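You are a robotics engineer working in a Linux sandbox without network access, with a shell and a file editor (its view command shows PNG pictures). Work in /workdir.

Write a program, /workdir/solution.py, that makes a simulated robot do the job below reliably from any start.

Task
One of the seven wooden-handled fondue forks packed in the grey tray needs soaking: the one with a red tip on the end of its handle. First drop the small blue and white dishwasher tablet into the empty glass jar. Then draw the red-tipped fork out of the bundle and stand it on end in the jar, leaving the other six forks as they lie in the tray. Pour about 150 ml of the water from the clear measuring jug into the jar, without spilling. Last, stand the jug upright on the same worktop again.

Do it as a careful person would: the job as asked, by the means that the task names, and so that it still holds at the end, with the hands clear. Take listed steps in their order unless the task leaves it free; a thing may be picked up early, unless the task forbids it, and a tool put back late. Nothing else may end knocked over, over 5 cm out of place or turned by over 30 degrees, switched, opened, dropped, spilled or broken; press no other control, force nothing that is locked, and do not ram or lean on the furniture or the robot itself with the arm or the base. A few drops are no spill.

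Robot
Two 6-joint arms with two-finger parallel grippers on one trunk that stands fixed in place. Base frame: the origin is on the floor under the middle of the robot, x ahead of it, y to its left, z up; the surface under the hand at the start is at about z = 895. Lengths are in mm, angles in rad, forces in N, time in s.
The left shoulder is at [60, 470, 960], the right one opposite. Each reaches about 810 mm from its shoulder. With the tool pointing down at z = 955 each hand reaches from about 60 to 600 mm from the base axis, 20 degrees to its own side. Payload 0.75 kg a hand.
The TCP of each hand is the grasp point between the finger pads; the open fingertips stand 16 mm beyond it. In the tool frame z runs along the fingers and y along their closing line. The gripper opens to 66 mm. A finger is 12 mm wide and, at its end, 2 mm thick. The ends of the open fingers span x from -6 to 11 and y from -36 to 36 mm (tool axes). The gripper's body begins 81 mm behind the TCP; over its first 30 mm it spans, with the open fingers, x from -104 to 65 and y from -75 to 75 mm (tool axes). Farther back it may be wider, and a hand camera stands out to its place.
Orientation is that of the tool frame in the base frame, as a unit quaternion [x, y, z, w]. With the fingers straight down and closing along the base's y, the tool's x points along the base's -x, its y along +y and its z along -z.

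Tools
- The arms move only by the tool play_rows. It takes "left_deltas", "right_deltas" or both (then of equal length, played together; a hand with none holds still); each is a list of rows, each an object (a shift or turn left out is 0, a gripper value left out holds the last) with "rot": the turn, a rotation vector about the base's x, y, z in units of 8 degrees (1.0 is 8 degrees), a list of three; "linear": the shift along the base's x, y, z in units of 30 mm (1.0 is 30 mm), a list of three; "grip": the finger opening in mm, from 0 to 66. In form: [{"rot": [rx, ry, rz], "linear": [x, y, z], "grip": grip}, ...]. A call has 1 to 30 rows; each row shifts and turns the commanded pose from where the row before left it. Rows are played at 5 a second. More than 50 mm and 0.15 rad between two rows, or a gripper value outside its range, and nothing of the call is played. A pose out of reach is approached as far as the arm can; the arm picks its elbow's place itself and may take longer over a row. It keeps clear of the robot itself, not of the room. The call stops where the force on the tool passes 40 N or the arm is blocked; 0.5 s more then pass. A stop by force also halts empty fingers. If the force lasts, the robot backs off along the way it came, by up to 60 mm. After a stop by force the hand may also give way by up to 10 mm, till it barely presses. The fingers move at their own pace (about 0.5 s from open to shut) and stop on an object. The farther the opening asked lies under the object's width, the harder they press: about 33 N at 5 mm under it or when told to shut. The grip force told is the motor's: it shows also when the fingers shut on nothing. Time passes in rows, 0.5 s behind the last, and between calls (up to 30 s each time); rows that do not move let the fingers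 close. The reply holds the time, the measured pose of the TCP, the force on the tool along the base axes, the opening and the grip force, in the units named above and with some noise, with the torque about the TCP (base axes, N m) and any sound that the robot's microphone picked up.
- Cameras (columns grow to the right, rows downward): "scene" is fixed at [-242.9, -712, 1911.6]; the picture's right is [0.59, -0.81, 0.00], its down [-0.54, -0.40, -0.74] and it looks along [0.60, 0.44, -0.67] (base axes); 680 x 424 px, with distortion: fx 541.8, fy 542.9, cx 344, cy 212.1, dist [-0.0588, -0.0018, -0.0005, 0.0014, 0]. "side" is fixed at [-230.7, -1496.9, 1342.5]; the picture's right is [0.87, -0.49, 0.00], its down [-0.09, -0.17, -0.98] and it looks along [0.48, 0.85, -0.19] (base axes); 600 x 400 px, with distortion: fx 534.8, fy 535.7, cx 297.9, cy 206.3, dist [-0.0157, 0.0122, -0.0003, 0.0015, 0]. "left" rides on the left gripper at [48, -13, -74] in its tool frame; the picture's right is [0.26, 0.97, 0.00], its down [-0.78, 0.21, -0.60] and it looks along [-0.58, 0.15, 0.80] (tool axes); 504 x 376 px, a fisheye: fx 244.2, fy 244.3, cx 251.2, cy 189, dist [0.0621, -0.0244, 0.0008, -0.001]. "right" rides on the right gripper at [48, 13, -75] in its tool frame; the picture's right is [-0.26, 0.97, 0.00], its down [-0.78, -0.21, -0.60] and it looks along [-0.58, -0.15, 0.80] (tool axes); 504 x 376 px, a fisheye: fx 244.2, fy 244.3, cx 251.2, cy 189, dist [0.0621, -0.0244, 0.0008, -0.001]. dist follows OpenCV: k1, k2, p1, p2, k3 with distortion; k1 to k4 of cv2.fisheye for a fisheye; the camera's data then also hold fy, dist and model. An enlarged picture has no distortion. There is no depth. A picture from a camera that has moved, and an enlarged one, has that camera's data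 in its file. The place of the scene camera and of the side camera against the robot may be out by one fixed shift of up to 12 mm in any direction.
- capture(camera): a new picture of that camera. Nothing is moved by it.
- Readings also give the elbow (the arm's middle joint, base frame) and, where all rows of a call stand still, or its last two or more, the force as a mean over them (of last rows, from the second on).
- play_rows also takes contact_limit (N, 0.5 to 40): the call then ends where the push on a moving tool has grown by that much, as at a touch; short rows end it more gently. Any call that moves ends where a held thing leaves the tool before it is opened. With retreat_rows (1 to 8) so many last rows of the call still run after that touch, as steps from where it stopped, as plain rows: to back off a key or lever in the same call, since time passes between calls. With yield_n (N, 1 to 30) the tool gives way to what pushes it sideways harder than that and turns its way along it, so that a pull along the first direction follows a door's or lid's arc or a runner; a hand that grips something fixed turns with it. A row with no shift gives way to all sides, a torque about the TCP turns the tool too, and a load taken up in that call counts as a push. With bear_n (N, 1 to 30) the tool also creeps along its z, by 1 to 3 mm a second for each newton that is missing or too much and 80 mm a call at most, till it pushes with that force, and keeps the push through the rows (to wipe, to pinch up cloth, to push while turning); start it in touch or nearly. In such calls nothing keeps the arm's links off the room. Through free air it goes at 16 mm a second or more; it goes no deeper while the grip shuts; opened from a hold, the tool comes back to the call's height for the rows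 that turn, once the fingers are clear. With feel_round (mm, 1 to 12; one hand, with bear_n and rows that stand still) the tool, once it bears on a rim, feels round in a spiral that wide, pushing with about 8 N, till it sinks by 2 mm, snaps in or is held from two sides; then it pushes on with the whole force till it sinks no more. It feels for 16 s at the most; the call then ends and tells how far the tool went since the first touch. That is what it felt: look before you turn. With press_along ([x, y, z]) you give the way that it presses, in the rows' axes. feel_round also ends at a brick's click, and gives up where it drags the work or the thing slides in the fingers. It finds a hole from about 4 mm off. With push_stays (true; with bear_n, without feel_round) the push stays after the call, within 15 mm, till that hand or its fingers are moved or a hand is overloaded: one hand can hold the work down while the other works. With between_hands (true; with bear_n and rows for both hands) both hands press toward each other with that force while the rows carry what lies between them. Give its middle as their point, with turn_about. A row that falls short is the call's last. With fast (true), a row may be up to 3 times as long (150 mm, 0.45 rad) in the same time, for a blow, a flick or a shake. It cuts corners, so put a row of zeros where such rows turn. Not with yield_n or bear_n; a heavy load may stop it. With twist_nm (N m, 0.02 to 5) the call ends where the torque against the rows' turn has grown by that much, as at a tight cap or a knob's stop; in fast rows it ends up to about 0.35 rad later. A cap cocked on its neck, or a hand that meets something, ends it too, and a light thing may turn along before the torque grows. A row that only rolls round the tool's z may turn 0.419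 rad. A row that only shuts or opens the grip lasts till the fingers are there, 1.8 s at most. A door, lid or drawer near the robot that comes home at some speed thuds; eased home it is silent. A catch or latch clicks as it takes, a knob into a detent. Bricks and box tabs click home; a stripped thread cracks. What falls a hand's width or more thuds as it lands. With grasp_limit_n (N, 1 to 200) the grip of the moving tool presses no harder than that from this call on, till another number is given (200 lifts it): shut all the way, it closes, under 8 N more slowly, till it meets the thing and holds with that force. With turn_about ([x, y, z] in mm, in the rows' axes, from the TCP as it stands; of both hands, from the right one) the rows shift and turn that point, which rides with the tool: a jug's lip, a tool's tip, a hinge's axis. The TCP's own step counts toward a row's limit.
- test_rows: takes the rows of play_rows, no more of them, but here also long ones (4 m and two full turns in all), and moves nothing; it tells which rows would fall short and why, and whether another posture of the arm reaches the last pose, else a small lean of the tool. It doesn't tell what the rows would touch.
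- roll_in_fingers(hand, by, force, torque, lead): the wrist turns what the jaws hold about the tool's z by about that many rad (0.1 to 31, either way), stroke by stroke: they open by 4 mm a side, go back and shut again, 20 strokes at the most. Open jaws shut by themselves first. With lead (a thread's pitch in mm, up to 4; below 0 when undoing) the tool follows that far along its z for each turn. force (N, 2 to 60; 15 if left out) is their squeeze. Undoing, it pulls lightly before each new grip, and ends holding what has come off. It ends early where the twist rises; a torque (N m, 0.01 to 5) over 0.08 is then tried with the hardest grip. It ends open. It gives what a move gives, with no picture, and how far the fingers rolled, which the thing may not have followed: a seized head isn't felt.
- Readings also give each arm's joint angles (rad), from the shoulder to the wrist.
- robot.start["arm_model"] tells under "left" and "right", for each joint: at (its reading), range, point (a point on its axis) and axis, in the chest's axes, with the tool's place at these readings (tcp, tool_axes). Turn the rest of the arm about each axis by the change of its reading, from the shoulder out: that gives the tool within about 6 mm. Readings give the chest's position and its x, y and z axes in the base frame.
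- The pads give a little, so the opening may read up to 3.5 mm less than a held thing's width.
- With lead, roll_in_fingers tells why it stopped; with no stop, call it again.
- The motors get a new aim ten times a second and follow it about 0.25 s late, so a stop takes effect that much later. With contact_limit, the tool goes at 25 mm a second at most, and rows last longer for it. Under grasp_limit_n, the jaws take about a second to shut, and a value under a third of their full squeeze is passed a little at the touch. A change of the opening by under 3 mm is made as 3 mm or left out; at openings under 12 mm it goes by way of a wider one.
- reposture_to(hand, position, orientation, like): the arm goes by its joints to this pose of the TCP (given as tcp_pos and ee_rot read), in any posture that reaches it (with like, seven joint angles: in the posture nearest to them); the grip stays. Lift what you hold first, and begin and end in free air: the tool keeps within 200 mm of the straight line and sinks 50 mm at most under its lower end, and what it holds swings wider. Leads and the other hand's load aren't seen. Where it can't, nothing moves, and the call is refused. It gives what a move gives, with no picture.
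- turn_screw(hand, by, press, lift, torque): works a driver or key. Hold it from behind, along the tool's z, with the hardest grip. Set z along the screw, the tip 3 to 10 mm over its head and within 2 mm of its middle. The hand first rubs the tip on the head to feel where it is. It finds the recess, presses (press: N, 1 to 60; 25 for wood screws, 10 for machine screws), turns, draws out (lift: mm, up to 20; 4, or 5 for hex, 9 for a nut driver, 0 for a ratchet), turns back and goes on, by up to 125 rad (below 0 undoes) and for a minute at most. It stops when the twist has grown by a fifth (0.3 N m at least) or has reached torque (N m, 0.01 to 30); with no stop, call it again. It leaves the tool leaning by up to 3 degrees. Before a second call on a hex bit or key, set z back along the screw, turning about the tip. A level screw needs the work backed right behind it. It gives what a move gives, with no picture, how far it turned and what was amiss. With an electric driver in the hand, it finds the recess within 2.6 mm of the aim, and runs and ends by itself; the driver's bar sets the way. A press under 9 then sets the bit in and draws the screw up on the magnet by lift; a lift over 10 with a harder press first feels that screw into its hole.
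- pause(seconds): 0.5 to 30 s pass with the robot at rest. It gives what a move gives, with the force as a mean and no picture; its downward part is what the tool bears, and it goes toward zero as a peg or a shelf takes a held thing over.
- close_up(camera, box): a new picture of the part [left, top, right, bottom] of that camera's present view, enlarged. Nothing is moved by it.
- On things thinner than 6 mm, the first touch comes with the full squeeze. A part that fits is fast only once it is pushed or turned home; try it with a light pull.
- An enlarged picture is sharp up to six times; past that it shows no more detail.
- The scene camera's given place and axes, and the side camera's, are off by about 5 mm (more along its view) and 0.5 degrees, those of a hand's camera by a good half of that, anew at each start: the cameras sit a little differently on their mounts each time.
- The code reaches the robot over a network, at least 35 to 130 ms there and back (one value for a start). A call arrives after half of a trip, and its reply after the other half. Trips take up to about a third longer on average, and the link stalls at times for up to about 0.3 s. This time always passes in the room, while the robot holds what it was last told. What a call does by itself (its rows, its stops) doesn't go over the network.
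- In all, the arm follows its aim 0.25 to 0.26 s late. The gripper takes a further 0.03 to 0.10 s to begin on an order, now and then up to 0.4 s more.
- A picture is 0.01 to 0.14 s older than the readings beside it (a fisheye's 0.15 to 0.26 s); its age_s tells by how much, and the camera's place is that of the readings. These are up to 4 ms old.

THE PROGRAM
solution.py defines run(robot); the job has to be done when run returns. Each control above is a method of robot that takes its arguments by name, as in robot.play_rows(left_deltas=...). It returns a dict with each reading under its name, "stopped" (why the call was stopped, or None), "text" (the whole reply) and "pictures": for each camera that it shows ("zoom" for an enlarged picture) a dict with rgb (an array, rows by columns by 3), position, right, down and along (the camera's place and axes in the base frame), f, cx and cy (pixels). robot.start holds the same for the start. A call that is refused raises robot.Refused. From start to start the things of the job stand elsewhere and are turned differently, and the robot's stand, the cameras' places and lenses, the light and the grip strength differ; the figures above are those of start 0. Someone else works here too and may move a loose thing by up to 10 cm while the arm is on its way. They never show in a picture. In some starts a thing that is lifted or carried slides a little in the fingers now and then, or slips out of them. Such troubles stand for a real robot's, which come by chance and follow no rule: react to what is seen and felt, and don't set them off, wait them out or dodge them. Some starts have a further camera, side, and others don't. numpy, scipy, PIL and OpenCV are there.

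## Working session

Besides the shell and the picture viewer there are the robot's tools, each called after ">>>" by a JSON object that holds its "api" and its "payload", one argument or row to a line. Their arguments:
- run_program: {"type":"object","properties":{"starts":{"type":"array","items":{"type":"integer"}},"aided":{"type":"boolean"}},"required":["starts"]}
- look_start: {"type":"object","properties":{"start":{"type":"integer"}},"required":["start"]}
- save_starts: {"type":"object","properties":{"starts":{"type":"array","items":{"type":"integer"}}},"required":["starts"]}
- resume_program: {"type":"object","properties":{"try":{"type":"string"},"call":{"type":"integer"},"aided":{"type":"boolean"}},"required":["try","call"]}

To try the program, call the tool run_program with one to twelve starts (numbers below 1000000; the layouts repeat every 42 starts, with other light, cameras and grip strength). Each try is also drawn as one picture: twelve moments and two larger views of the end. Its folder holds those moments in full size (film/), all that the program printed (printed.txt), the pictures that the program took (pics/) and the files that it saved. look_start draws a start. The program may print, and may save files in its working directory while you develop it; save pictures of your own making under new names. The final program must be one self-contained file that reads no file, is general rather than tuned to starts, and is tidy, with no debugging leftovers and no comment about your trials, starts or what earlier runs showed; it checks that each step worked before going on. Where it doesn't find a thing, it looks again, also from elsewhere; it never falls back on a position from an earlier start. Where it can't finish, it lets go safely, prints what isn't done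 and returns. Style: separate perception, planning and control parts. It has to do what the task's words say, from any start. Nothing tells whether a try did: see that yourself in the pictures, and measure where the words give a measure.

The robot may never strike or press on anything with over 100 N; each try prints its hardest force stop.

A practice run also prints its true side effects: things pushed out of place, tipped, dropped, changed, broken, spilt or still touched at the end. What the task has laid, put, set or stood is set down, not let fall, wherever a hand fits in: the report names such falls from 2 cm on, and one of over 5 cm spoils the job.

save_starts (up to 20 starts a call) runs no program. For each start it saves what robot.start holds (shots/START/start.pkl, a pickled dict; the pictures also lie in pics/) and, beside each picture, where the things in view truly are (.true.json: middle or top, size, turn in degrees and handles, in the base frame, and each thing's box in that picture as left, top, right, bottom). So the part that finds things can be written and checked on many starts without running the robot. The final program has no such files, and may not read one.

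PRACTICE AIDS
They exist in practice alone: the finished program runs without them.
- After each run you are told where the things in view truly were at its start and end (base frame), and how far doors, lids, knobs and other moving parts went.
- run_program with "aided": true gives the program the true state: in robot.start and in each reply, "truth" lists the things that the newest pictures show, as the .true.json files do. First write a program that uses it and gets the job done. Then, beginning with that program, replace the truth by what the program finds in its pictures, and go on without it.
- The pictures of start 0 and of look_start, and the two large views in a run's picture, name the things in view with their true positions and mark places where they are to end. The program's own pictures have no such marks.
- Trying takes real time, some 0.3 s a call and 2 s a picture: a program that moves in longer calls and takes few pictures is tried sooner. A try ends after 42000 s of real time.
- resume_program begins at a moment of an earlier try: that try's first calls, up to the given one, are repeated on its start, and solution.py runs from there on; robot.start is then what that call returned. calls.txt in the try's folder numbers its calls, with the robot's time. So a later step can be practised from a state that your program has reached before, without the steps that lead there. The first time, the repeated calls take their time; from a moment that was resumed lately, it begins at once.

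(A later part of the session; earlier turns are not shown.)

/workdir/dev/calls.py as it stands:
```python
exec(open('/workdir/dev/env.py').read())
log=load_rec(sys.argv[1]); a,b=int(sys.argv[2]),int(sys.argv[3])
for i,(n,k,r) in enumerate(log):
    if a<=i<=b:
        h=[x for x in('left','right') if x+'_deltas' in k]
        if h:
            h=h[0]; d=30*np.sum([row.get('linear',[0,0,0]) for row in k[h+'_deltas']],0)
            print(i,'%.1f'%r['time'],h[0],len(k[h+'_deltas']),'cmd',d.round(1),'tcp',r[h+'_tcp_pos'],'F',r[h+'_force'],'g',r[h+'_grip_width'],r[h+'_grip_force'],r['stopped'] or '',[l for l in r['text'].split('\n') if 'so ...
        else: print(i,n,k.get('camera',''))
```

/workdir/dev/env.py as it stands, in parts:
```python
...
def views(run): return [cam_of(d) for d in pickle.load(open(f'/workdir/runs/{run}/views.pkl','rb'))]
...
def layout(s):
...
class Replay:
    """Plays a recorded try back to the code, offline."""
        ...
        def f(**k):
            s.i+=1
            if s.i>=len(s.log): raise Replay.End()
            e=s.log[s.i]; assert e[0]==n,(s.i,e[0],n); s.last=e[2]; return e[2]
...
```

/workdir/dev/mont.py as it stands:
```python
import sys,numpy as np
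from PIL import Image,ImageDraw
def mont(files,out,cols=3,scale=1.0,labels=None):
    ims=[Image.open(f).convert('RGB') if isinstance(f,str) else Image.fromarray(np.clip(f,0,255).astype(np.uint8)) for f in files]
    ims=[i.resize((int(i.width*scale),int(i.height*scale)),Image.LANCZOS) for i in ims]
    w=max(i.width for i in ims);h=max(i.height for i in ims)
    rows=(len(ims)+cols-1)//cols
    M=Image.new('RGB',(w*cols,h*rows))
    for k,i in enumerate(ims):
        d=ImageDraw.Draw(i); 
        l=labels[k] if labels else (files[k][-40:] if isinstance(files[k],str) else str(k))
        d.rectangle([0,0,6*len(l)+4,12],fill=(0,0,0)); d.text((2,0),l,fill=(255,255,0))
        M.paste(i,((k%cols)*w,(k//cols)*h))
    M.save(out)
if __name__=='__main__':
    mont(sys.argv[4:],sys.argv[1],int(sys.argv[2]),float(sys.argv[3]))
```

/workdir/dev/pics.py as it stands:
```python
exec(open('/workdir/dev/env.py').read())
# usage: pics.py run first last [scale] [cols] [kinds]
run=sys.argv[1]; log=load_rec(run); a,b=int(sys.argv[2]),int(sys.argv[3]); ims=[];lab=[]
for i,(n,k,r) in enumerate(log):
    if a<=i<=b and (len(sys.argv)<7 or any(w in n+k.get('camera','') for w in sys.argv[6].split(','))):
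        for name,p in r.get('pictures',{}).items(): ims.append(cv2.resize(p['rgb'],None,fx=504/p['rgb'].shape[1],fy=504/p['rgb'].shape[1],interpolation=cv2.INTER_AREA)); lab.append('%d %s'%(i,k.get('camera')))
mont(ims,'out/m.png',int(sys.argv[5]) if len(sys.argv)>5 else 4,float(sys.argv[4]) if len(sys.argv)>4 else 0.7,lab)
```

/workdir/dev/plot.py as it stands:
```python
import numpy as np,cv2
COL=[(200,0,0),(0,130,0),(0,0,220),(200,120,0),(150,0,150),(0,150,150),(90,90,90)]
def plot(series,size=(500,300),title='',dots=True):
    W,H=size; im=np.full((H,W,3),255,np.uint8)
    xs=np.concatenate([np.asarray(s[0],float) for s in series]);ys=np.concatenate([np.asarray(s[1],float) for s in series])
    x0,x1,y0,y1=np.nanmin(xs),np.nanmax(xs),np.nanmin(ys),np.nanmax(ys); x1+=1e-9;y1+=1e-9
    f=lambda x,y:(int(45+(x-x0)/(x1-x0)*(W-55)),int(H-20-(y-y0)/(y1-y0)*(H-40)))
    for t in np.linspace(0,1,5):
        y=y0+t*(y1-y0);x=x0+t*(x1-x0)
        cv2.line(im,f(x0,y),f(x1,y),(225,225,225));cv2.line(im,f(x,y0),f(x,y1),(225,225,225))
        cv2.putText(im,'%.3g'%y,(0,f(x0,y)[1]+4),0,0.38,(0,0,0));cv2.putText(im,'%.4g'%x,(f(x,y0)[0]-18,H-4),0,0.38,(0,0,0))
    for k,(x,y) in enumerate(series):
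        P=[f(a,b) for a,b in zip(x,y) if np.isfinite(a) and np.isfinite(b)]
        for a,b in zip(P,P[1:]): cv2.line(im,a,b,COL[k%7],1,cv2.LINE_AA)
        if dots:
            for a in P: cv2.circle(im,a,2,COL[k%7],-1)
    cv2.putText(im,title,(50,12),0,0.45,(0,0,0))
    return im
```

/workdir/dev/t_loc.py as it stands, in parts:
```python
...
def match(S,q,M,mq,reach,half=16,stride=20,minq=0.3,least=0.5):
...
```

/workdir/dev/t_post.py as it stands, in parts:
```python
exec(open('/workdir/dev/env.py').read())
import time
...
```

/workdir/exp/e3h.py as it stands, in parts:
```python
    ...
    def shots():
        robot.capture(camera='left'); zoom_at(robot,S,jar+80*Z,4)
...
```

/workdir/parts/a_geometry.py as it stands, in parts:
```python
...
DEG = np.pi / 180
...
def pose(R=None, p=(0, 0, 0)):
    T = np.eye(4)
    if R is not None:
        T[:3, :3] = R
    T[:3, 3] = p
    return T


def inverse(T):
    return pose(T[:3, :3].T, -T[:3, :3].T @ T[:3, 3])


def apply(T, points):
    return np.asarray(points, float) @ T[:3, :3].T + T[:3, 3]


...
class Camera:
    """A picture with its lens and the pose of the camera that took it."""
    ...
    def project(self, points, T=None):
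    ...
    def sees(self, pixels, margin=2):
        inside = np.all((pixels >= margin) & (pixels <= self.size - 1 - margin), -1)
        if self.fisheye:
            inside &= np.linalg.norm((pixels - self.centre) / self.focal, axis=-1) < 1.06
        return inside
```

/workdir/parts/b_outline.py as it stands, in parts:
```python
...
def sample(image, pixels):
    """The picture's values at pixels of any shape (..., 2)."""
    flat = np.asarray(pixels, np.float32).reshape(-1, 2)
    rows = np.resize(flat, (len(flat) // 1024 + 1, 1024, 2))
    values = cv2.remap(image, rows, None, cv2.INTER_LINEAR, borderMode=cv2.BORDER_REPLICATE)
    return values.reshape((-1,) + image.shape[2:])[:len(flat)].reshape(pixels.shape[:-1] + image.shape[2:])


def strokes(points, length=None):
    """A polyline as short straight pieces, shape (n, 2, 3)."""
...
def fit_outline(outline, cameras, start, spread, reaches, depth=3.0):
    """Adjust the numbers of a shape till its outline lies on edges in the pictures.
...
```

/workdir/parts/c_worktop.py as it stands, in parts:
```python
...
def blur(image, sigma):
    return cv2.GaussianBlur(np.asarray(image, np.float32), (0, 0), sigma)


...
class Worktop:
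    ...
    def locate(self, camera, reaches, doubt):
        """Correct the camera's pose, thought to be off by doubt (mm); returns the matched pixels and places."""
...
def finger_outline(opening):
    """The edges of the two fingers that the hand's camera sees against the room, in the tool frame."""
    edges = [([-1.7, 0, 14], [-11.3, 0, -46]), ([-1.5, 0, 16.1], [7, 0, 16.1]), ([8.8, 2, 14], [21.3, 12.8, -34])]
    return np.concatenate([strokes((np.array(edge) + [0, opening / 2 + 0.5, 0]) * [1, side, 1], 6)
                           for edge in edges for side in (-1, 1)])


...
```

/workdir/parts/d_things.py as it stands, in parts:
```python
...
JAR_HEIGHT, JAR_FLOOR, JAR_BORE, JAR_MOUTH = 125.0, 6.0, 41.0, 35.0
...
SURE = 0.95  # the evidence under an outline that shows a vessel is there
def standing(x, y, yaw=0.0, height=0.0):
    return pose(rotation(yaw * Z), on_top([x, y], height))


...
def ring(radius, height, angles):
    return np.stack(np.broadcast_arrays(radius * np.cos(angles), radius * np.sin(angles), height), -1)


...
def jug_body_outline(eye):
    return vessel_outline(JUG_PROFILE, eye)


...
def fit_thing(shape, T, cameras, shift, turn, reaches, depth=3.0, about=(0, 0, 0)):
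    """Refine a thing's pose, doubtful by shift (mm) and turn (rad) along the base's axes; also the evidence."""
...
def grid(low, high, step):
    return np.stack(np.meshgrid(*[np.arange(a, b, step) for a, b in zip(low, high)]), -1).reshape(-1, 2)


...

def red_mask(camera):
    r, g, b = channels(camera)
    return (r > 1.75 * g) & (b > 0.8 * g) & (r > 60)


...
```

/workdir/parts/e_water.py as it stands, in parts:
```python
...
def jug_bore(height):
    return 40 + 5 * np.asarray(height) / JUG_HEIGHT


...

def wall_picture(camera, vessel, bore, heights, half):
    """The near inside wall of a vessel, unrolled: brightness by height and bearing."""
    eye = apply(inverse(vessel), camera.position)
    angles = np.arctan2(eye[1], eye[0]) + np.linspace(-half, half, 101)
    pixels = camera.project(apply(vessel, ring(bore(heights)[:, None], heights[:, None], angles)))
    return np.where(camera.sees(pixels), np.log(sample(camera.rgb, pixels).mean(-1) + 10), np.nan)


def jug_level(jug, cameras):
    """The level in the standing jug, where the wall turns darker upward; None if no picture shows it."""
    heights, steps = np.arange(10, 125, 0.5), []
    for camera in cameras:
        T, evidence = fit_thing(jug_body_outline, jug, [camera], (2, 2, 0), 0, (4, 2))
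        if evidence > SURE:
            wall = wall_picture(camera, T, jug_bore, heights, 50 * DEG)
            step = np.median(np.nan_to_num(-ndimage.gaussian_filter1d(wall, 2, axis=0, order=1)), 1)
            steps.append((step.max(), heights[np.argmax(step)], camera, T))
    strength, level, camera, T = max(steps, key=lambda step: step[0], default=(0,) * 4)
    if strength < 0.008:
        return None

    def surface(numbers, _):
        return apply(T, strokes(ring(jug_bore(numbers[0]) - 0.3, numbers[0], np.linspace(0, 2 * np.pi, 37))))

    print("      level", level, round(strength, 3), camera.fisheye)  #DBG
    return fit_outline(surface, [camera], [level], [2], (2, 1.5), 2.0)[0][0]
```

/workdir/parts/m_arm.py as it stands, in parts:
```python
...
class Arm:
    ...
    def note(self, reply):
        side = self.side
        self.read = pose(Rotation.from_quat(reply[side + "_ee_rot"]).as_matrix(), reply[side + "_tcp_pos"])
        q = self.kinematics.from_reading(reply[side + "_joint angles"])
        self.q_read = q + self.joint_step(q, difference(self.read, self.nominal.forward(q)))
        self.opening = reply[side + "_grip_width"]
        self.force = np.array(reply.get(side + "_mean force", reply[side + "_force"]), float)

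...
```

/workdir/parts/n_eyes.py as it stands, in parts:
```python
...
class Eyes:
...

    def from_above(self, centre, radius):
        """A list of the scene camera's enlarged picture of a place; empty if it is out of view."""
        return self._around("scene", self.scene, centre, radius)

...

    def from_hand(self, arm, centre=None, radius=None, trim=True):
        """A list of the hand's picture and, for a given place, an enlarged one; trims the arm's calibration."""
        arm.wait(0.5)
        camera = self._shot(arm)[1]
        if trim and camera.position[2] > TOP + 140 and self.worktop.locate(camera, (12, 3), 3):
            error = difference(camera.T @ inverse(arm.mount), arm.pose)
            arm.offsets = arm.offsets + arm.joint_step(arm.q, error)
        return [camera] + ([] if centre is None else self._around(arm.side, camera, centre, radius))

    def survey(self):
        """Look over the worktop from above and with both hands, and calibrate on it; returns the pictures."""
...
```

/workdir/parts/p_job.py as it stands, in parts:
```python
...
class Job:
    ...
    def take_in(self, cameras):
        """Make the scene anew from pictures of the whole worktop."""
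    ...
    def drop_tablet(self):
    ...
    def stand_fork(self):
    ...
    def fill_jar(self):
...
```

>>> {"api": "run_program", "payload": {
  "starts": [500,5]
}}

```text
start 500: the program ran to its end; ended at 199 s after 93 calls; force stops 0; side effects: none; picture: runs/021_start500/film.png
truly, at the start (base frame, mm): dishwasher tablet middle [322.0, 4.0, 902.0], turned -81.0 degrees; empty jar middle [387.0, 147.0, 957.0], turned 0.0 degrees; fondue fork middle [320.0, -178.0, 916.0], turned -90.0 degrees; empty jar top [387.0, 147.0, 901.0], turned 0.0 degrees; measuring jug middle [503.0, -125.0, 965.0], turned 152.0 degrees; right worktop top [430.0, -300.0, 895.0], turned -90.0 degrees; fondue fork middle [299.0, -178.0, 916.0], turned -90.0 degrees; fondue fork middle [341.0, -178.0, 916.0], turned -90.0 degrees; thermometer button middle [316.0, -632.0, 917.0], slid to -0.0 (shut 0.0, open 5.0); probe thermometer middle [352.0, -731.0, 904.0], turned -160.0 degrees; kettle switch middle [553.0, -488.0, 933.0], turned to 0.0 degrees (shut 0.0, open 14.0); kettle lid middle [651.0, -435.0, 1110.0], turned to -0.0 degrees (shut 0.0, open 82.0); tap spout middle [605.0, 640.0, 1033.0], turned to 0.0 degrees (shut -25.0, open 55.0); fork tray middle [320.0, -181.0, 910.0], turned 0.0 degrees; kettle middle [650.0, -463.0, 1009.0], turned -90.0 degrees; top utensil drawer middle [445.0, -555.0, 796.0], slid to 0.0 (shut 0.0, open 410.0)
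truly, at the end (base frame, mm): dishwasher tablet middle [384.0, 158.0, 908.0], turned 35.0 degrees; empty jar middle [388.0, 147.0, 957.0], turned 1.0 degrees; fondue fork middle [320.0, -178.0, 916.0], turned -90.0 degrees; empty jar top [388.0, 147.0, 901.0], turned 1.0 degrees; measuring jug middle [503.0, -125.0, 965.0], turned 152.0 degrees; right worktop top [430.0, -300.0, 895.0], turned -90.0 degrees; fondue fork middle [299.0, -178.0, 916.0], turned -90.0 degrees; fondue fork middle [341.0, -178.0, 916.0], turned -90.0 degrees; thermometer button middle [316.0, -632.0, 917.0], slid to -0.0 (shut 0.0, open 5.0); probe thermometer middle [352.0, -731.0, 904.0], turned -160.0 degrees; cooker front left knob middle [230.0, -920.0, 857.0], turned to 180.0 degrees (shut 180.0, open 0.0)
truly, parts that move: thermometer button slides from 0 (shut) to 5 (open) mm: -0 at the start, -0 to -0 on the way, -0 at the end; kettle switch turns from 0 (shut) to 14 (open) degrees: 0 at the start, 0 to 0 on the way, 0 at the end; kettle lid turns from 0 (shut) to 82 (open) degrees: -0 at the start, -0 to -0 on the way, -0 at the end; tap spout turns from -25 (shut) to 55 (open) degrees: 0 at the start, 0 to 0 on the way, 0 at the end; top utensil drawer slides from 0 (shut) to 410 (open) mm: 0 at the start, 0 to 0 on the way, 0 at the end; cooker front left knob turns from 180 (shut) to 0 (open) degrees: 180 at the start, 180 to 180 on the way, 180 at the end; kitchen tap lever turns from 0 (shut) to 32 (open) degrees: -0 at the start, -0 to -0 on the way, -0 at the end; top cutlery drawer slides from 0 (shut) to 410 (open) mm: 0 at the start, 0 to 0 on the way, 0 at the end
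      standing votes 0.45 10
      level 52.0 0.029 False
found [[320.2, 5.8, 895.0], [319.1, -53.0, 932.2], [387.3, 146.5, 895.0], [482.0, -115.1, 895.0]] 152 249.4450407803444
== tablet [23]
   tablet left 26.0 [ 0.7 -2.7]
   tablet left 26.0 [-0.2 -0. ]
   at [0.6 0.2 0.8] [ 0.4 -3.5  6.3]
   opening 25.4
      refind [(1.12, [0.2, 1.8])]
      refind [(1.02, [-0.0, -0.2]), (1.02, [-0.0, -0.2]), (0.69, [21.0, 53.0])]
      standing votes 0.13 10
      level 46.0 0.026 False
found [None, [318.9, -52.7, 931.8], [388.1, 146.9, 895.0], [482.1, -114.9, 895.0]] 152 219.98232172186738
TROUBLE no tablet is to be seen 94 dth: 66.0
right_grip_force: 0.0
right_joint angles: [-1.143, -0.356, 0.0, 1.56, 0.023, 1.82, -0.096]
right_elbow: [40.2, -425.9, 1262.0]
left joints allow a turn about the tool's z of: [2.793, -3.142]
chest position: [-0.0, -0.0, 960.1]
chest axes: [[1.0, 0.0, 0.0], [0.0, 1.0, 0.0], [0.0, 0.0, 1.0]]

start 5: the program ran to its end; ended at 205 s after 100 calls; force stops 0; side effects: none; picture: runs/021_start5/film.png
truly, at the start (base frame, mm): dishwasher tablet middle [302.0, 8.0, 902.0], turned -87.0 degrees; empty jar middle [440.0, -12.0, 957.0], turned -103.0 degrees; fondue fork middle [370.0, -265.0, 916.0], turned -90.0 degrees; empty jar top [440.0, -12.0, 901.0], turned -103.0 degrees; measuring jug middle [593.0, -184.0, 965.0], turned -9.0 degrees; right worktop top [480.0, -250.0, 895.0], turned -90.0 degrees; fondue fork middle [349.0, -265.0, 916.0], turned -90.0 degrees; fondue fork middle [391.0, -265.0, 916.0], turned -90.0 degrees; thermometer button middle [366.0, -582.0, 917.0], slid to -0.0 (shut 0.0, open 5.0); probe thermometer middle [402.0, -681.0, 904.0], turned -160.0 degrees; fork tray middle [370.0, -268.0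, 910.0], turned 0.0 degrees; fondue fork middle [307.0, -265.0, 916.0], turned -90.0 degrees; fondue fork middle [328.0, -265.0, 916.0], turned -90.0 degrees; fondue fork middle [412.0, -265.0, 916.0], turned -90.0 degrees; fondue fork middle [433.0, -265.0, 916.0], turned -90.0 degrees; kettle switch middle [603.0, -438.0, 933.0], turned to 0.0 degrees (shut 0.0, open 14.0)
truly, at the end (base frame, mm): dishwasher tablet middle [442.0, -14.0, 908.0], turned -48.0 degrees; empty jar middle [441.0, -14.0, 957.0], turned -106.0 degrees; fondue fork middle [370.0, -265.0, 916.0], turned -90.0 degrees; empty jar top [441.0, -14.0, 901.0], turned -106.0 degrees; measuring jug middle [593.0, -184.0, 965.0], turned -9.0 degrees; right worktop top [480.0, -250.0, 895.0], turned -90.0 degrees; fondue fork middle [349.0, -265.0, 916.0], turned -90.0 degrees; fondue fork middle [391.0, -265.0, 916.0], turned -90.0 degrees; thermometer button middle [366.0, -582.0, 917.0], slid to -0.0 (shut 0.0, open 5.0); probe thermometer middle [402.0, -681.0, 904.0], turned -160.0 degrees; cooker front left knob middle [280.0, -870.0, 857.0], turned to 180.0 degrees (shut 180.0, open 0.0); cooker back left knob middle [280.0, -974.0, 857.0], turned to 180.0 degrees (shut 180.0, open 0.0)
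truly, parts that move: thermometer button slides from 0 (shut) to 5 (open) mm: -0 at the start, -0 to -0 on the way, -0 at the end; kettle switch turns from 0 (shut) to 14 (open) degrees: 0 at the start, 0 to 0 on the way, 0 at the end; cooker front left knob turns from 180 (shut) to 0 (open) degrees: 180 at the start, 180 to 180 on the way, 180 at the end; cooker back left knob turns from 180 (shut) to 0 (open) degrees: 180 at the start, 180 to 180 on the way, 180 at the end; tap spout turns from -25 (shut) to 55 (open) degrees: 0 at the start, 0 to 0 on the way, 0 at the end; kettle lid turns from 0 (shut) to 82 (open) degrees: -0 at the start, -0 to -0 on the way, -0 at the end; top cutlery drawer slides from 0 (shut) to 410 (open) mm: 0 at the start, 0 to 0 on the way, 0 at the end; compost bucket handle turns from 0 (shut) to 170 (open) degrees: -0 at the start, -0 to -0 on the way, -0 at the end
      standing votes 0.0 12
      level 46.0 0.022 False
found [[301.4, 6.4, 895.0], [369.9, -139.8, 932.0], [441.8, -11.8, 895.0], [618.2, -188.6, 895.0]] -10 216.56734135750827
== tablet [25]
   tablet right 26.0 [2.8 2. ]
   tablet right 26.0 [ 0.1 -0.1]
   at [ 0.8 -0.2 -0.6] [ -6.5 -18.6  -2.2]
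   opening 25.6
      refind [(1.13, [-0.9, -1.3])]
      refind [(1.08, [-0.5, -1.5]), (1.08, [-0.5, -1.5]), (0.78, [-51.3, -46.9]), (0.65, [-77.0, -121.2])]
      standing votes 0.0 12
      level 46.0 0.022 False
found [[443.8, -12.8, 895.0], [370.0, -139.8, 932.2], [442.8, -13.6, 895.0], [618.3, -188.5, 895.0]] -10 216.18867004659535
TROUBLE the tablet is out of reach 101 h: 66.1
right_grip_force: 0.0
right_joint angles: [-1.141, -0.386, 0.0, 1.581, -0.002, 1.813, -0.229]
right_elbow: [35.9, -417.8, 1260.2]
left joints allow a turn about the tool's z of: [2.793, -3.142]
chest position: [-0.1, 0.1, 960.1]
chest axes: [[1.0, 0.0, 0.0], [0.0, 1.0, 0.0], [0.0, 0.0, 1.0]]
```

```bash
cd /workdir; python3 dev/calls.py 021_start500 36 60 | cut -c1-170; python3 dev/calls.py 021_start5 42 66 | cut -c1-170;  python3 dev/pics.py 021_start500 36 60 0.6 5; cp out/m.png out/m1.png; python3 dev/pics.py 021_start5 42 66 0.6 5; python3 -c "
import cv2,numpy as np
a,b=cv2.imread('out/m1.png'),cv2.imread('out/m.png'); cv2.imwrite('out/m.png',np.vstack([a,b]))"
```

```text
36 close_up left
37 91.7 l 6 cmd [  5.9   1.1 -10.3] tcp [309.1, 9.5, 918.8] F [0.7, -5.3, 7.0] g 42.0 0.0  
38 93.5 l 6 cmd [  6.2   1.8 -10. ] tcp [316.5, 11.7, 908.7] F [0.4, -3.5, 6.3] g 42.0 0.1  
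39 95.5 l 2 cmd [0 0 0] tcp [316.9, 12.0, 906.0] F [0.3, 0.9, 3.6] g 25.4 13.0  
40 98.6 l 12 cmd [ -1.1  -0.9 114.9] tcp [316.1, 10.2, 997.2] F [3.1, -12.0, -2.7] g 25.4 12.5  
41 104.7 l 27 cmd [ 66.8 145.   77. ] tcp [386.7, 152.5, 1083.9] F [16.1, -14.4, 9.2] g 25.4 12.8  
42 108.8 r 17 cmd [294.8 277.9 -47.2] tcp [456.3, -417.1, 1127.0] F [-11.0, -2.0, -6.6] g 66.0 0.1  
43 112.8 r 17 cmd [-171.8  398.3  -53.6] tcp [287.2, -19.8, 1070.7] F [-5.5, -13.4, -3.8] g 66.0 0.1  
44 pause 
45 capture right
46 close_up right
47 close_up scene
48 116.8 l 7 cmd [  5.4  -4.7 -31. ] tcp [388.4, 151.3, 1070.6] F [1.8, -3.0, 7.9] g 25.4 13.1  
49 118.9 l 7 cmd [ -0.6  -0.9 -20. ] tcp [388.8, 151.3, 1050.5] F [2.3, -1.3, 7.8] g 25.4 12.8  
50 121.0 l 7 cmd [ -0.  -0. -20.] tcp [389.1, 151.0, 1031.0] F [3.0, -0.9, 8.1] g 25.4 12.8  
51 122.8 l 6 cmd [  0.6   1.2 -11.5] tcp [388.8, 151.3, 1019.2] F [2.4, -2.8, 7.3] g 25.4 13.6  
52 pause 
53 capture right
54 close_up right
55 close_up scene
56 127.0 l 2 cmd [0 0 0] tcp [388.3, 151.4, 1017.5] F [-0.3, -0.2, 5.0] g 34.6 0.1  ['heard: thud']
57 129.7 l 10 cmd [-0.1 -2.  71.9] tcp [388.7, 150.3, 1085.3] F [-14.4, 13.5, -11.5] g 34.6 0.2  
58 pause 
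59 capture left
60 close_up left
42 97.0 r 2 cmd [1.  4.4 4.6] tcp [301.3, 12.0, 916.0] F [-6.5, -18.6, -2.2] g 41.9 0.1  
43 98.7 r 2 cmd [0 0 0] tcp [301.3, 13.2, 916.6] F [-6.5, -20.4, 0.2] g 25.6 14.9  
44 101.7 r 12 cmd [ -1.1  -5.6 111. ] tcp [302.0, 11.6, 1005.1] F [-0.7, -3.0, -9.6] g 25.6 14.6  
45 105.2 r 14 cmd [134.4 -23.9  57.7] tcp [435.3, -13.3, 1087.7] F [-0.6, -1.4, 3.6] g 25.6 15.1  
46 110.2 l 21 cmd [ 271.3 -165.1  -10.3] tcp [435.1, 530.4, 1169.3] F [1.6, 1.1, 8.3] g 66.1 0.1  
47 115.1 l 21 cmd [  56.1 -354.7  -96.5] tcp [490.4, 175.9, 1066.4] F [-4.3, 2.4, 1.7] g 66.1 0.0  
48 pause 
49 capture left
50 close_up left
51 close_up scene
52 119.2 r 7 cmd [ -0.9   1.7 -19.9] tcp [436.0, -12.3, 1068.4] F [3.8, 3.6, 7.4] g 25.6 15.0  
53 121.2 r 7 cmd [ -0.2  -0.5 -20. ] tcp [435.3, -13.3, 1049.3] F [3.3, 2.1, 7.3] g 25.6 14.6  
54 123.3 r 7 cmd [  0.5   0.6 -20. ] tcp [435.7, -12.1, 1029.3] F [2.7, 3.5, 7.9] g 25.6 14.8  
55 125.1 r 6 cmd [ 1.6 -1.9 -9.2] tcp [436.6, -10.6, 1025.2] F [8.5, 11.3, 14.1] g 25.4 14.6  
56 126.1 r 2 cmd [-1.5 -3.  -6. ] tcp [436.1, -11.0, 1025.3] F [10.6, 15.5, 14.6] g 25.4 14.8  
57 127.2 r 2 cmd [-0.2 -2.1 -4.9] tcp [436.1, -12.0, 1025.5] F [11.2, 15.2, 16.1] g 25.4 14.2  
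58 pause 
59 capture left
60 close_up left
61 close_up scene
62 131.4 r 2 cmd [0 0 0] tcp [435.7, -13.2, 1027.1] F [7.3, 9.9, 15.8] g 30.8 0.1  
63 133.9 r 9 cmd [-3.5  1.8 85.8] tcp [433.4, -15.0, 1070.2] F [-2.9, -4.6, -9.4] g 34.4 0.0  
64 pause 
65 capture right
66 close_up scene
```

View /workdir/out/m.png

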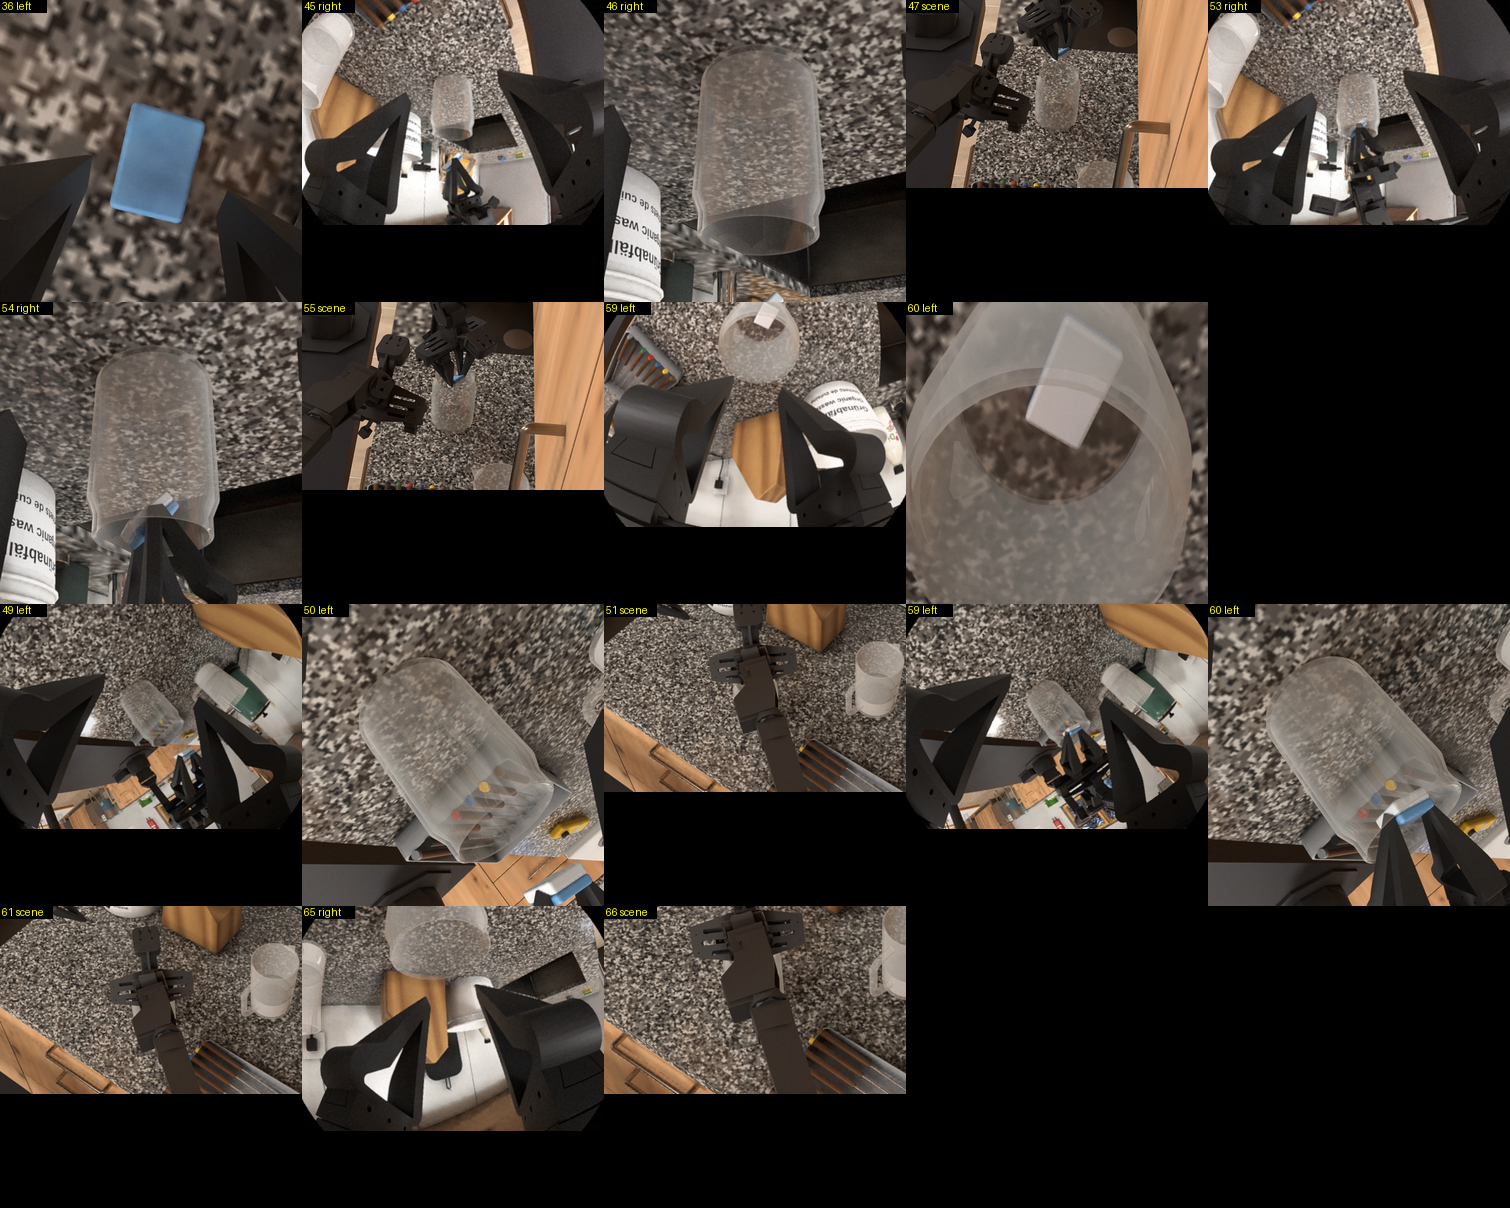

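```bash
cd /workdir; cat > dev/replay.py <<'E'
exec(open('/workdir/dev/env.py').read())
import io,contextlib
def replay(run,upto,steps=None,quiet=True):
    """Runs the job offline on a record until call upto; returns the job."""
    R=Replay(run); R.full=R.log; R.log=R.log[:upto+1]; job=Job(R); job.shots=[]
    for name in('from_hand','from_above'):
        def wrapf(f):
            def g(*a,**k):
                c=f(*a,**k); job.shots+=[(R.i,x) for x in c]; return c
            return g
        setattr(job.eyes,name,wrapf(getattr(job.eyes,name)))
    with contextlib.redirect_stdout(io.StringIO() if quiet else sys.stdout):
        try:
            job.first=job.eyes.survey(); job.take_in(job.first); job.drop_tablet(); job.stand_fork(); job.fill_jar()
        except Replay.End: pass
        except Trouble as e: print('TROUBLE',e)
    return job
def draw(cam,sets,k=1):
    im=cv2.resize(cam.rgb.clip(0,255).astype(np.uint8),None,fx=k,fy=k,interpolation=cv2.INTER_CUBIC)
    for P,col in sets:
        for p in cam.project(np.reshape(P,(-1,3))): cv2.circle(im,tuple(np.round((p+0.5)*k-0.5).astype(int)),1,col,-1)
    return im
def outl(shape,T,cam): return apply(T,shape(apply(inverse(T),cam.position)))
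E
cat > dev/t1.py <<'E'
exec(open('/workdir/dev/replay.py').read())
job=replay('021_start5',61); a=job.arms[0]; print(a.pose.round(2), job.scene.jar[:3,3])
ims=[]
for i,c in job.shots[-3:-1]:
    ims.append(draw(c,[(outl(jar_outline,job.scene.jar,c),(255,0,0)),(apply(a.pose,finger_outline(25.4)),(0,255,0)),(apply(a.pose@a.mount,[0,0,0]),(255,255,0))],1.3))
job=replay('021_start500',23); J=job.scene.jug
for c in job.first:
    T,e=fit_thing(jug_body_outline,J,[c],(2,2,0),0,(4,2))
    if e>SURE:
        print(c.fisheye,e,(T-J)[:2,3],jug_level(J,[c]))
        if not c.fisheye: px=c.project(apply(J,70*Z)).astype(int); im=draw(c,[(outl(jug_body_outline,T,c),(255,0,0))],2); x,y=np.maximum(2*px-250,0); ims.append(im[y:y+500,x:x+500])
mont(ims,'out/m.png',3,1,['']*len(ims))
E
python3 dev/t1.py
```

```text
[[  -0.5    -0.71    0.5   438.59]
 [  -0.49    0.71    0.51  -15.12]
 [  -0.72    0.01   -0.7  1024.19]
 [   0.      0.      0.      1.  ]] [440.41 -14.55 895.  ]
      level 52.0 0.029 False
False 1.1116412022352886 [0.13 2.07] 51.25808669511276
      level 46.0 0.026 False
False 1.2003215156547327 [-0.2   5.15] 45.95259535887776
      level 50.5 0.015 True
True 1.3765408658922573 [1.77 3.24] 51.82969671322376
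      level 53.5 0.012 True
True 1.448214465872857 [ 0.91 -0.17] 53.26687571813583
True 1.3286435627768878 [0.9  0.64] None
      level 54.5 0.015 True
True 1.0193293043905431 [-0.25 -1.2 ] 53.95492414598426
      level 51.0 0.01 True
True 0.9811714894859916 [ 1.23 -3.54] 53.00972501962108
```

View /workdir/out/m.png

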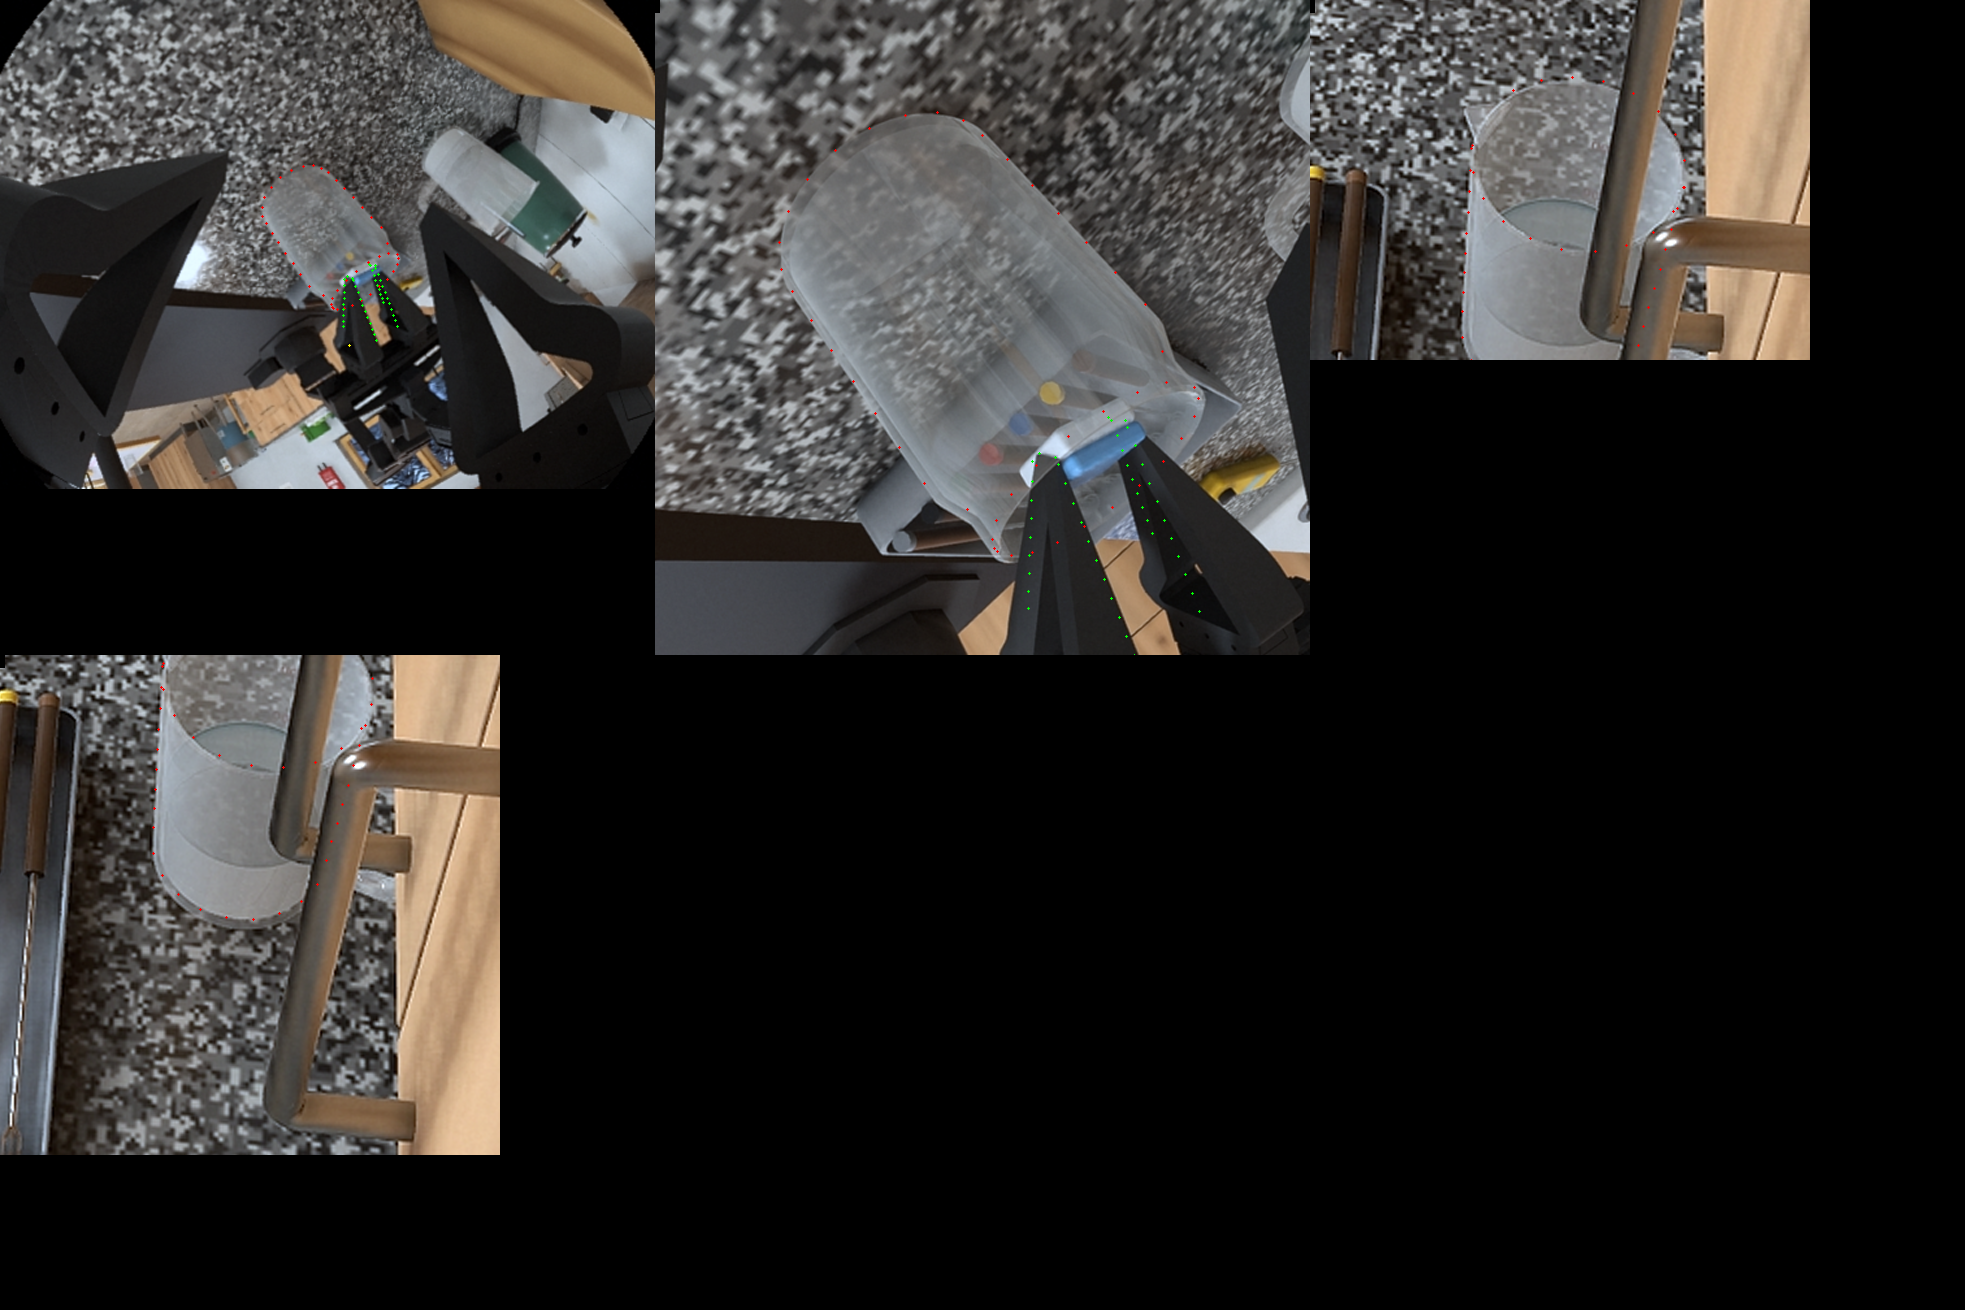

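```bash
cd /workdir; cat > dev/sub.py <<'E'
def sub(path,old,new,count=1):
    path=path if '/' in path else '/workdir/parts/'+path
    s=open(path).read(); assert old in s,(path,old[:60]); open(path,'w').write(s.replace(old,new,count))
def redef(path,name,new):
    """Replace a top-level function or a method by name."""
    import re
    path=path if '/' in path else '/workdir/parts/'+path
    L=open(path).read().split('\n'); i=next(k for k,l in enumerate(L) if re.match(r'\s*def %s\('%name,l)); ind=len(L[i])-len(L[i].lstrip())
    j=i+1
    while j<len(L) and (not L[j].strip() or len(L[j])-len(L[j].lstrip())>ind): j+=1
    while not L[j-1].strip(): j-=1
    if not new:
        while not L[i-1].strip(): i-=1
    open(path,'w').write('\n'.join(L[:i]+(new.strip('\n').split('\n') if new else [])+L[j:]))
E
python3 - <<'E'
exec(open('/workdir/dev/sub.py').read())
redef('e_water.py','jug_level','''
def jug_level(jug, cameras):
    """The level in the standing jug, where its wall turns darker upward; None if no picture shows it."""
    heights, levels = np.arange(10, 125, 0.5), []
    for camera in cameras:
        if not camera.sees(camera.project(apply(jug, jug_body_outline(apply(inverse(jug), camera.position))))).all():
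            continue
        T, evidence = fit_thing(jug_body_outline, jug, [camera], (1, 1, 0), 0, (3, 2))
        wall = wall_picture(camera, T, jug_bore, heights, 50 * DEG)
        step = np.median(-ndimage.gaussian_filter1d(wall, 2, axis=0, order=1), 1)
        if evidence > SURE and step.max() > 0.008:
            def surface(numbers, _):
                return apply(T, strokes(ring(jug_bore(numbers[0]) - 0.3, numbers[0], np.linspace(0, 2 * np.pi, 37))))
            levels.append(fit_outline(surface, [camera], [heights[np.argmax(step)]], [2], (2, 1.5), 2.0)[0][0])
    print("      levels", np.round(levels, 1))  #DBG
    return np.median(levels) if levels else None
''')
redef('e_water.py','wall_picture','''
def wall_picture(camera, vessel, bore, heights, half):
    """The near inside wall of a vessel, unrolled: brightness by height and bearing."""
    eye = apply(inverse(vessel), camera.position)
    angles = np.arctan2(eye[1], eye[0]) + np.linspace(-half, half, 101)
    pixels = camera.project(apply(vessel, ring(bore(heights)[:, None], heights[:, None], angles)))
    return np.log(sample(camera.rgb, pixels).mean(-1) + 10)
''')
sub('d_things.py','def red_mask(','''def tablet_in(jar, cameras):
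    """Where on the jar's floor the tablet lies, either side up, in the jar's frame; or None."""
    places = grid([-22, -22], [23, 23], 2)
    places = np.pad(places[np.linalg.norm(places, axis=1) < 23], ((0, 0), (0, 1)))
    turn = np.arange(8) * np.pi / 4
    lump = np.concatenate([ring(11, JAR_FLOOR + 3, turn), ring(11, JAR_FLOOR + 12, turn), ring(4, JAR_FLOOR + 8, turn)])
    shares = [np.zeros(len(places))]
    for camera in cameras:
        pixels = camera.project(apply(jar, places[:, None] + lump))
        if camera.sees(pixels).all():
            colour = blur(camera.rgb, 1.5 * camera.focal[0] / np.linalg.norm(jar[:3, 3] - camera.position)) + 8
            floor = camera.project(apply(jar, ring(36, np.array([[10], [25]]), np.arange(24) * np.pi / 12)))
            seen = sample(colour, pixels) / np.median(sample(colour, floor), (0, 1))
            shares.append((((seen[..., 2] > 1.2 * seen[..., 0]) & (seen[..., 2] > 1)) | (seen.min(-1) > 1.22)).mean(1))
    share = max(shares, key=np.max)
    print("      tablet shares", [round(float(s.max()), 2) for s in shares[1:]])  #DBG
    return places[share > share.max() - 0.05].mean(0) if share.max() > 0.7 else None


def red_mask(''')
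E
cat > dev/t1.py <<'E'
exec(open('/workdir/dev/replay.py').read())
for run in('021_start500','021_start5'):
    R=Replay(run); job=Job(R); first=job.eyes.survey(); job.take_in(first); jar=job.scene.jar
    print(run,'empty',tablet_in(jar,first))
    cams=[]
    for n,k,r in R.log[60:]:
        if n=='close_up' and k['camera']=='scene':
            z=Camera(r['pictures']['zoom']); z.T=job.eyes.scene.T@inverse(job.eyes.scene.told)@z.told; z.rgb*=job.eyes.gains['scene']; cams.append(z)
        if n=='capture':
            a=[a for a in job.arms if a.side==k['camera']][0]; a.note(prev); z=Camera(r['pictures'][a.side]); z.T=a.pose@a.mount; z.rgb*=job.eyes.gains[a.side]; job.eyes.worktop.locate(z,(12,3),3); cams.append(z)
        prev=r if 'left_tcp_pos' in r else prev
    print('after',tablet_in(jar,cams))
for s in SURVEYS:
    V=views('018_start%d'%s); L=layout(s); print(s); tablet_in(standing(*L['jar']),V); jug_level(fit_thing(jug_body_outline,standing(*L['jug']),V,(3,3,0),0,(6,3))[0],V)
E
python3 dev/t1.py
```

```text
      standing votes 0.45 10
      levels [53.4 54.1 54.2]
found [[320.2, 5.8, 895.0], [319.1, -53.0, 932.2], [387.3, 146.5, 895.0], [482.0, -115.1, 895.0]] 152 265.1355347308313
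      tablet shares [0.12, 0.0, 0.0, 0.0, 0.0]
021_start500 empty NoneTraceback (most recent call last):
  File "/workdir/dev/t1.py", line 11, in <module>
    prev=r if 'left_tcp_pos' in r else prev
                                       ^^^^
NameError: name 'prev' is not defined
```

```bash
cd /workdir; sed -i 's/    cams=\[\]/    cams=[]; prev=R.log[58][2]/' dev/t1.py; python3 dev/t1.py | tail -42 | cut -c1-150
```

```text
found [[320.2, 5.8, 895.0], [319.1, -53.0, 932.2], [387.3, 146.5, 895.0], [482.0, -115.1, 895.0]] 152 265.1355347308313
      tablet shares [0.12, 0.0, 0.0, 0.0, 0.0]
021_start500 empty None
      tablet shares [1.0, 1.0, 1.0, 1.0, 1.0, 1.0]
after [-7.24 14.55  0.  ]
      standing votes 0.0 12
      levels [45.3 43.1 45.7 43.6 45.  45.2]
found [[301.4, 6.4, 895.0], [369.9, -139.8, 932.0], [441.8, -11.8, 895.0], [618.2, -188.6, 895.0]] -10 215.81976167417952
      tablet shares [0.04, 0.0, 0.0, 0.04, 0.0, 0.0, 0.0]
021_start5 empty None
      tablet shares [0.12, 0.38, 1.0, 1.0, 1.0, 1.0, 1.0, 1.0, 1.0]
after [3.18 0.45 0.  ]
42
      tablet shares [0.04, 0.0, 0.04, 0.04, 0.08, 0.0]
      levels [46.5 45.4 47.1 46.7 47.2]
85
      tablet shares [0.0, 0.0, 0.0, 0.0, 0.92, 0.0, 0.0, 0.0, 0.0, 0.0, 0.0, 0.0]
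      levels [48.9 47.8 48.3 48.2 48.8]
129
      tablet shares [0.0, 0.0, 0.0, 0.0, 0.0, 0.17, 0.0, 0.0, 0.0]
      levels [53.  52.9 52.3]
176
      tablet shares [0.42, 0.42, 0.92, 0.0, 0.17, 0.0, 0.0, 0.0]
      levels [34.8 44.7 42.  44.1 43.4 43.5]
227
      tablet shares [0.0, 0.0, 1.0, 0.08, 0.0, 0.0, 0.58, 0.0, 0.0, 0.0]
      levels [52.2 52.2 50.9 52.1 49.4 51.4]
273
      tablet shares [0.04, 0.0, 0.0, 0.0]
      levels [48.5 48.5 47.9 48.2 48.7]
317
      tablet shares [0.0, 0.0, 0.0, 0.0]
      levels [49.4 49.5 48.3 47.5]
361
      tablet shares [0.0, 0.0, 0.83, 0.0, 0.0, 0.0, 1.0, 0.0, 0.0, 0.0]
      levels [45.8 47.1]
409
      tablet shares [0.0, 0.0, 0.0, 0.0, 0.0, 0.0, 0.0, 0.0]
      levels [42.1 41.1 40.3 42.7 41.8 42. ]
459
      tablet shares [0.0, 0.0, 0.0, 0.0, 0.08, 0.0, 0.0]
      levels [43.9 43.7 42.9 43.3 43.  43.6 44.1]
```

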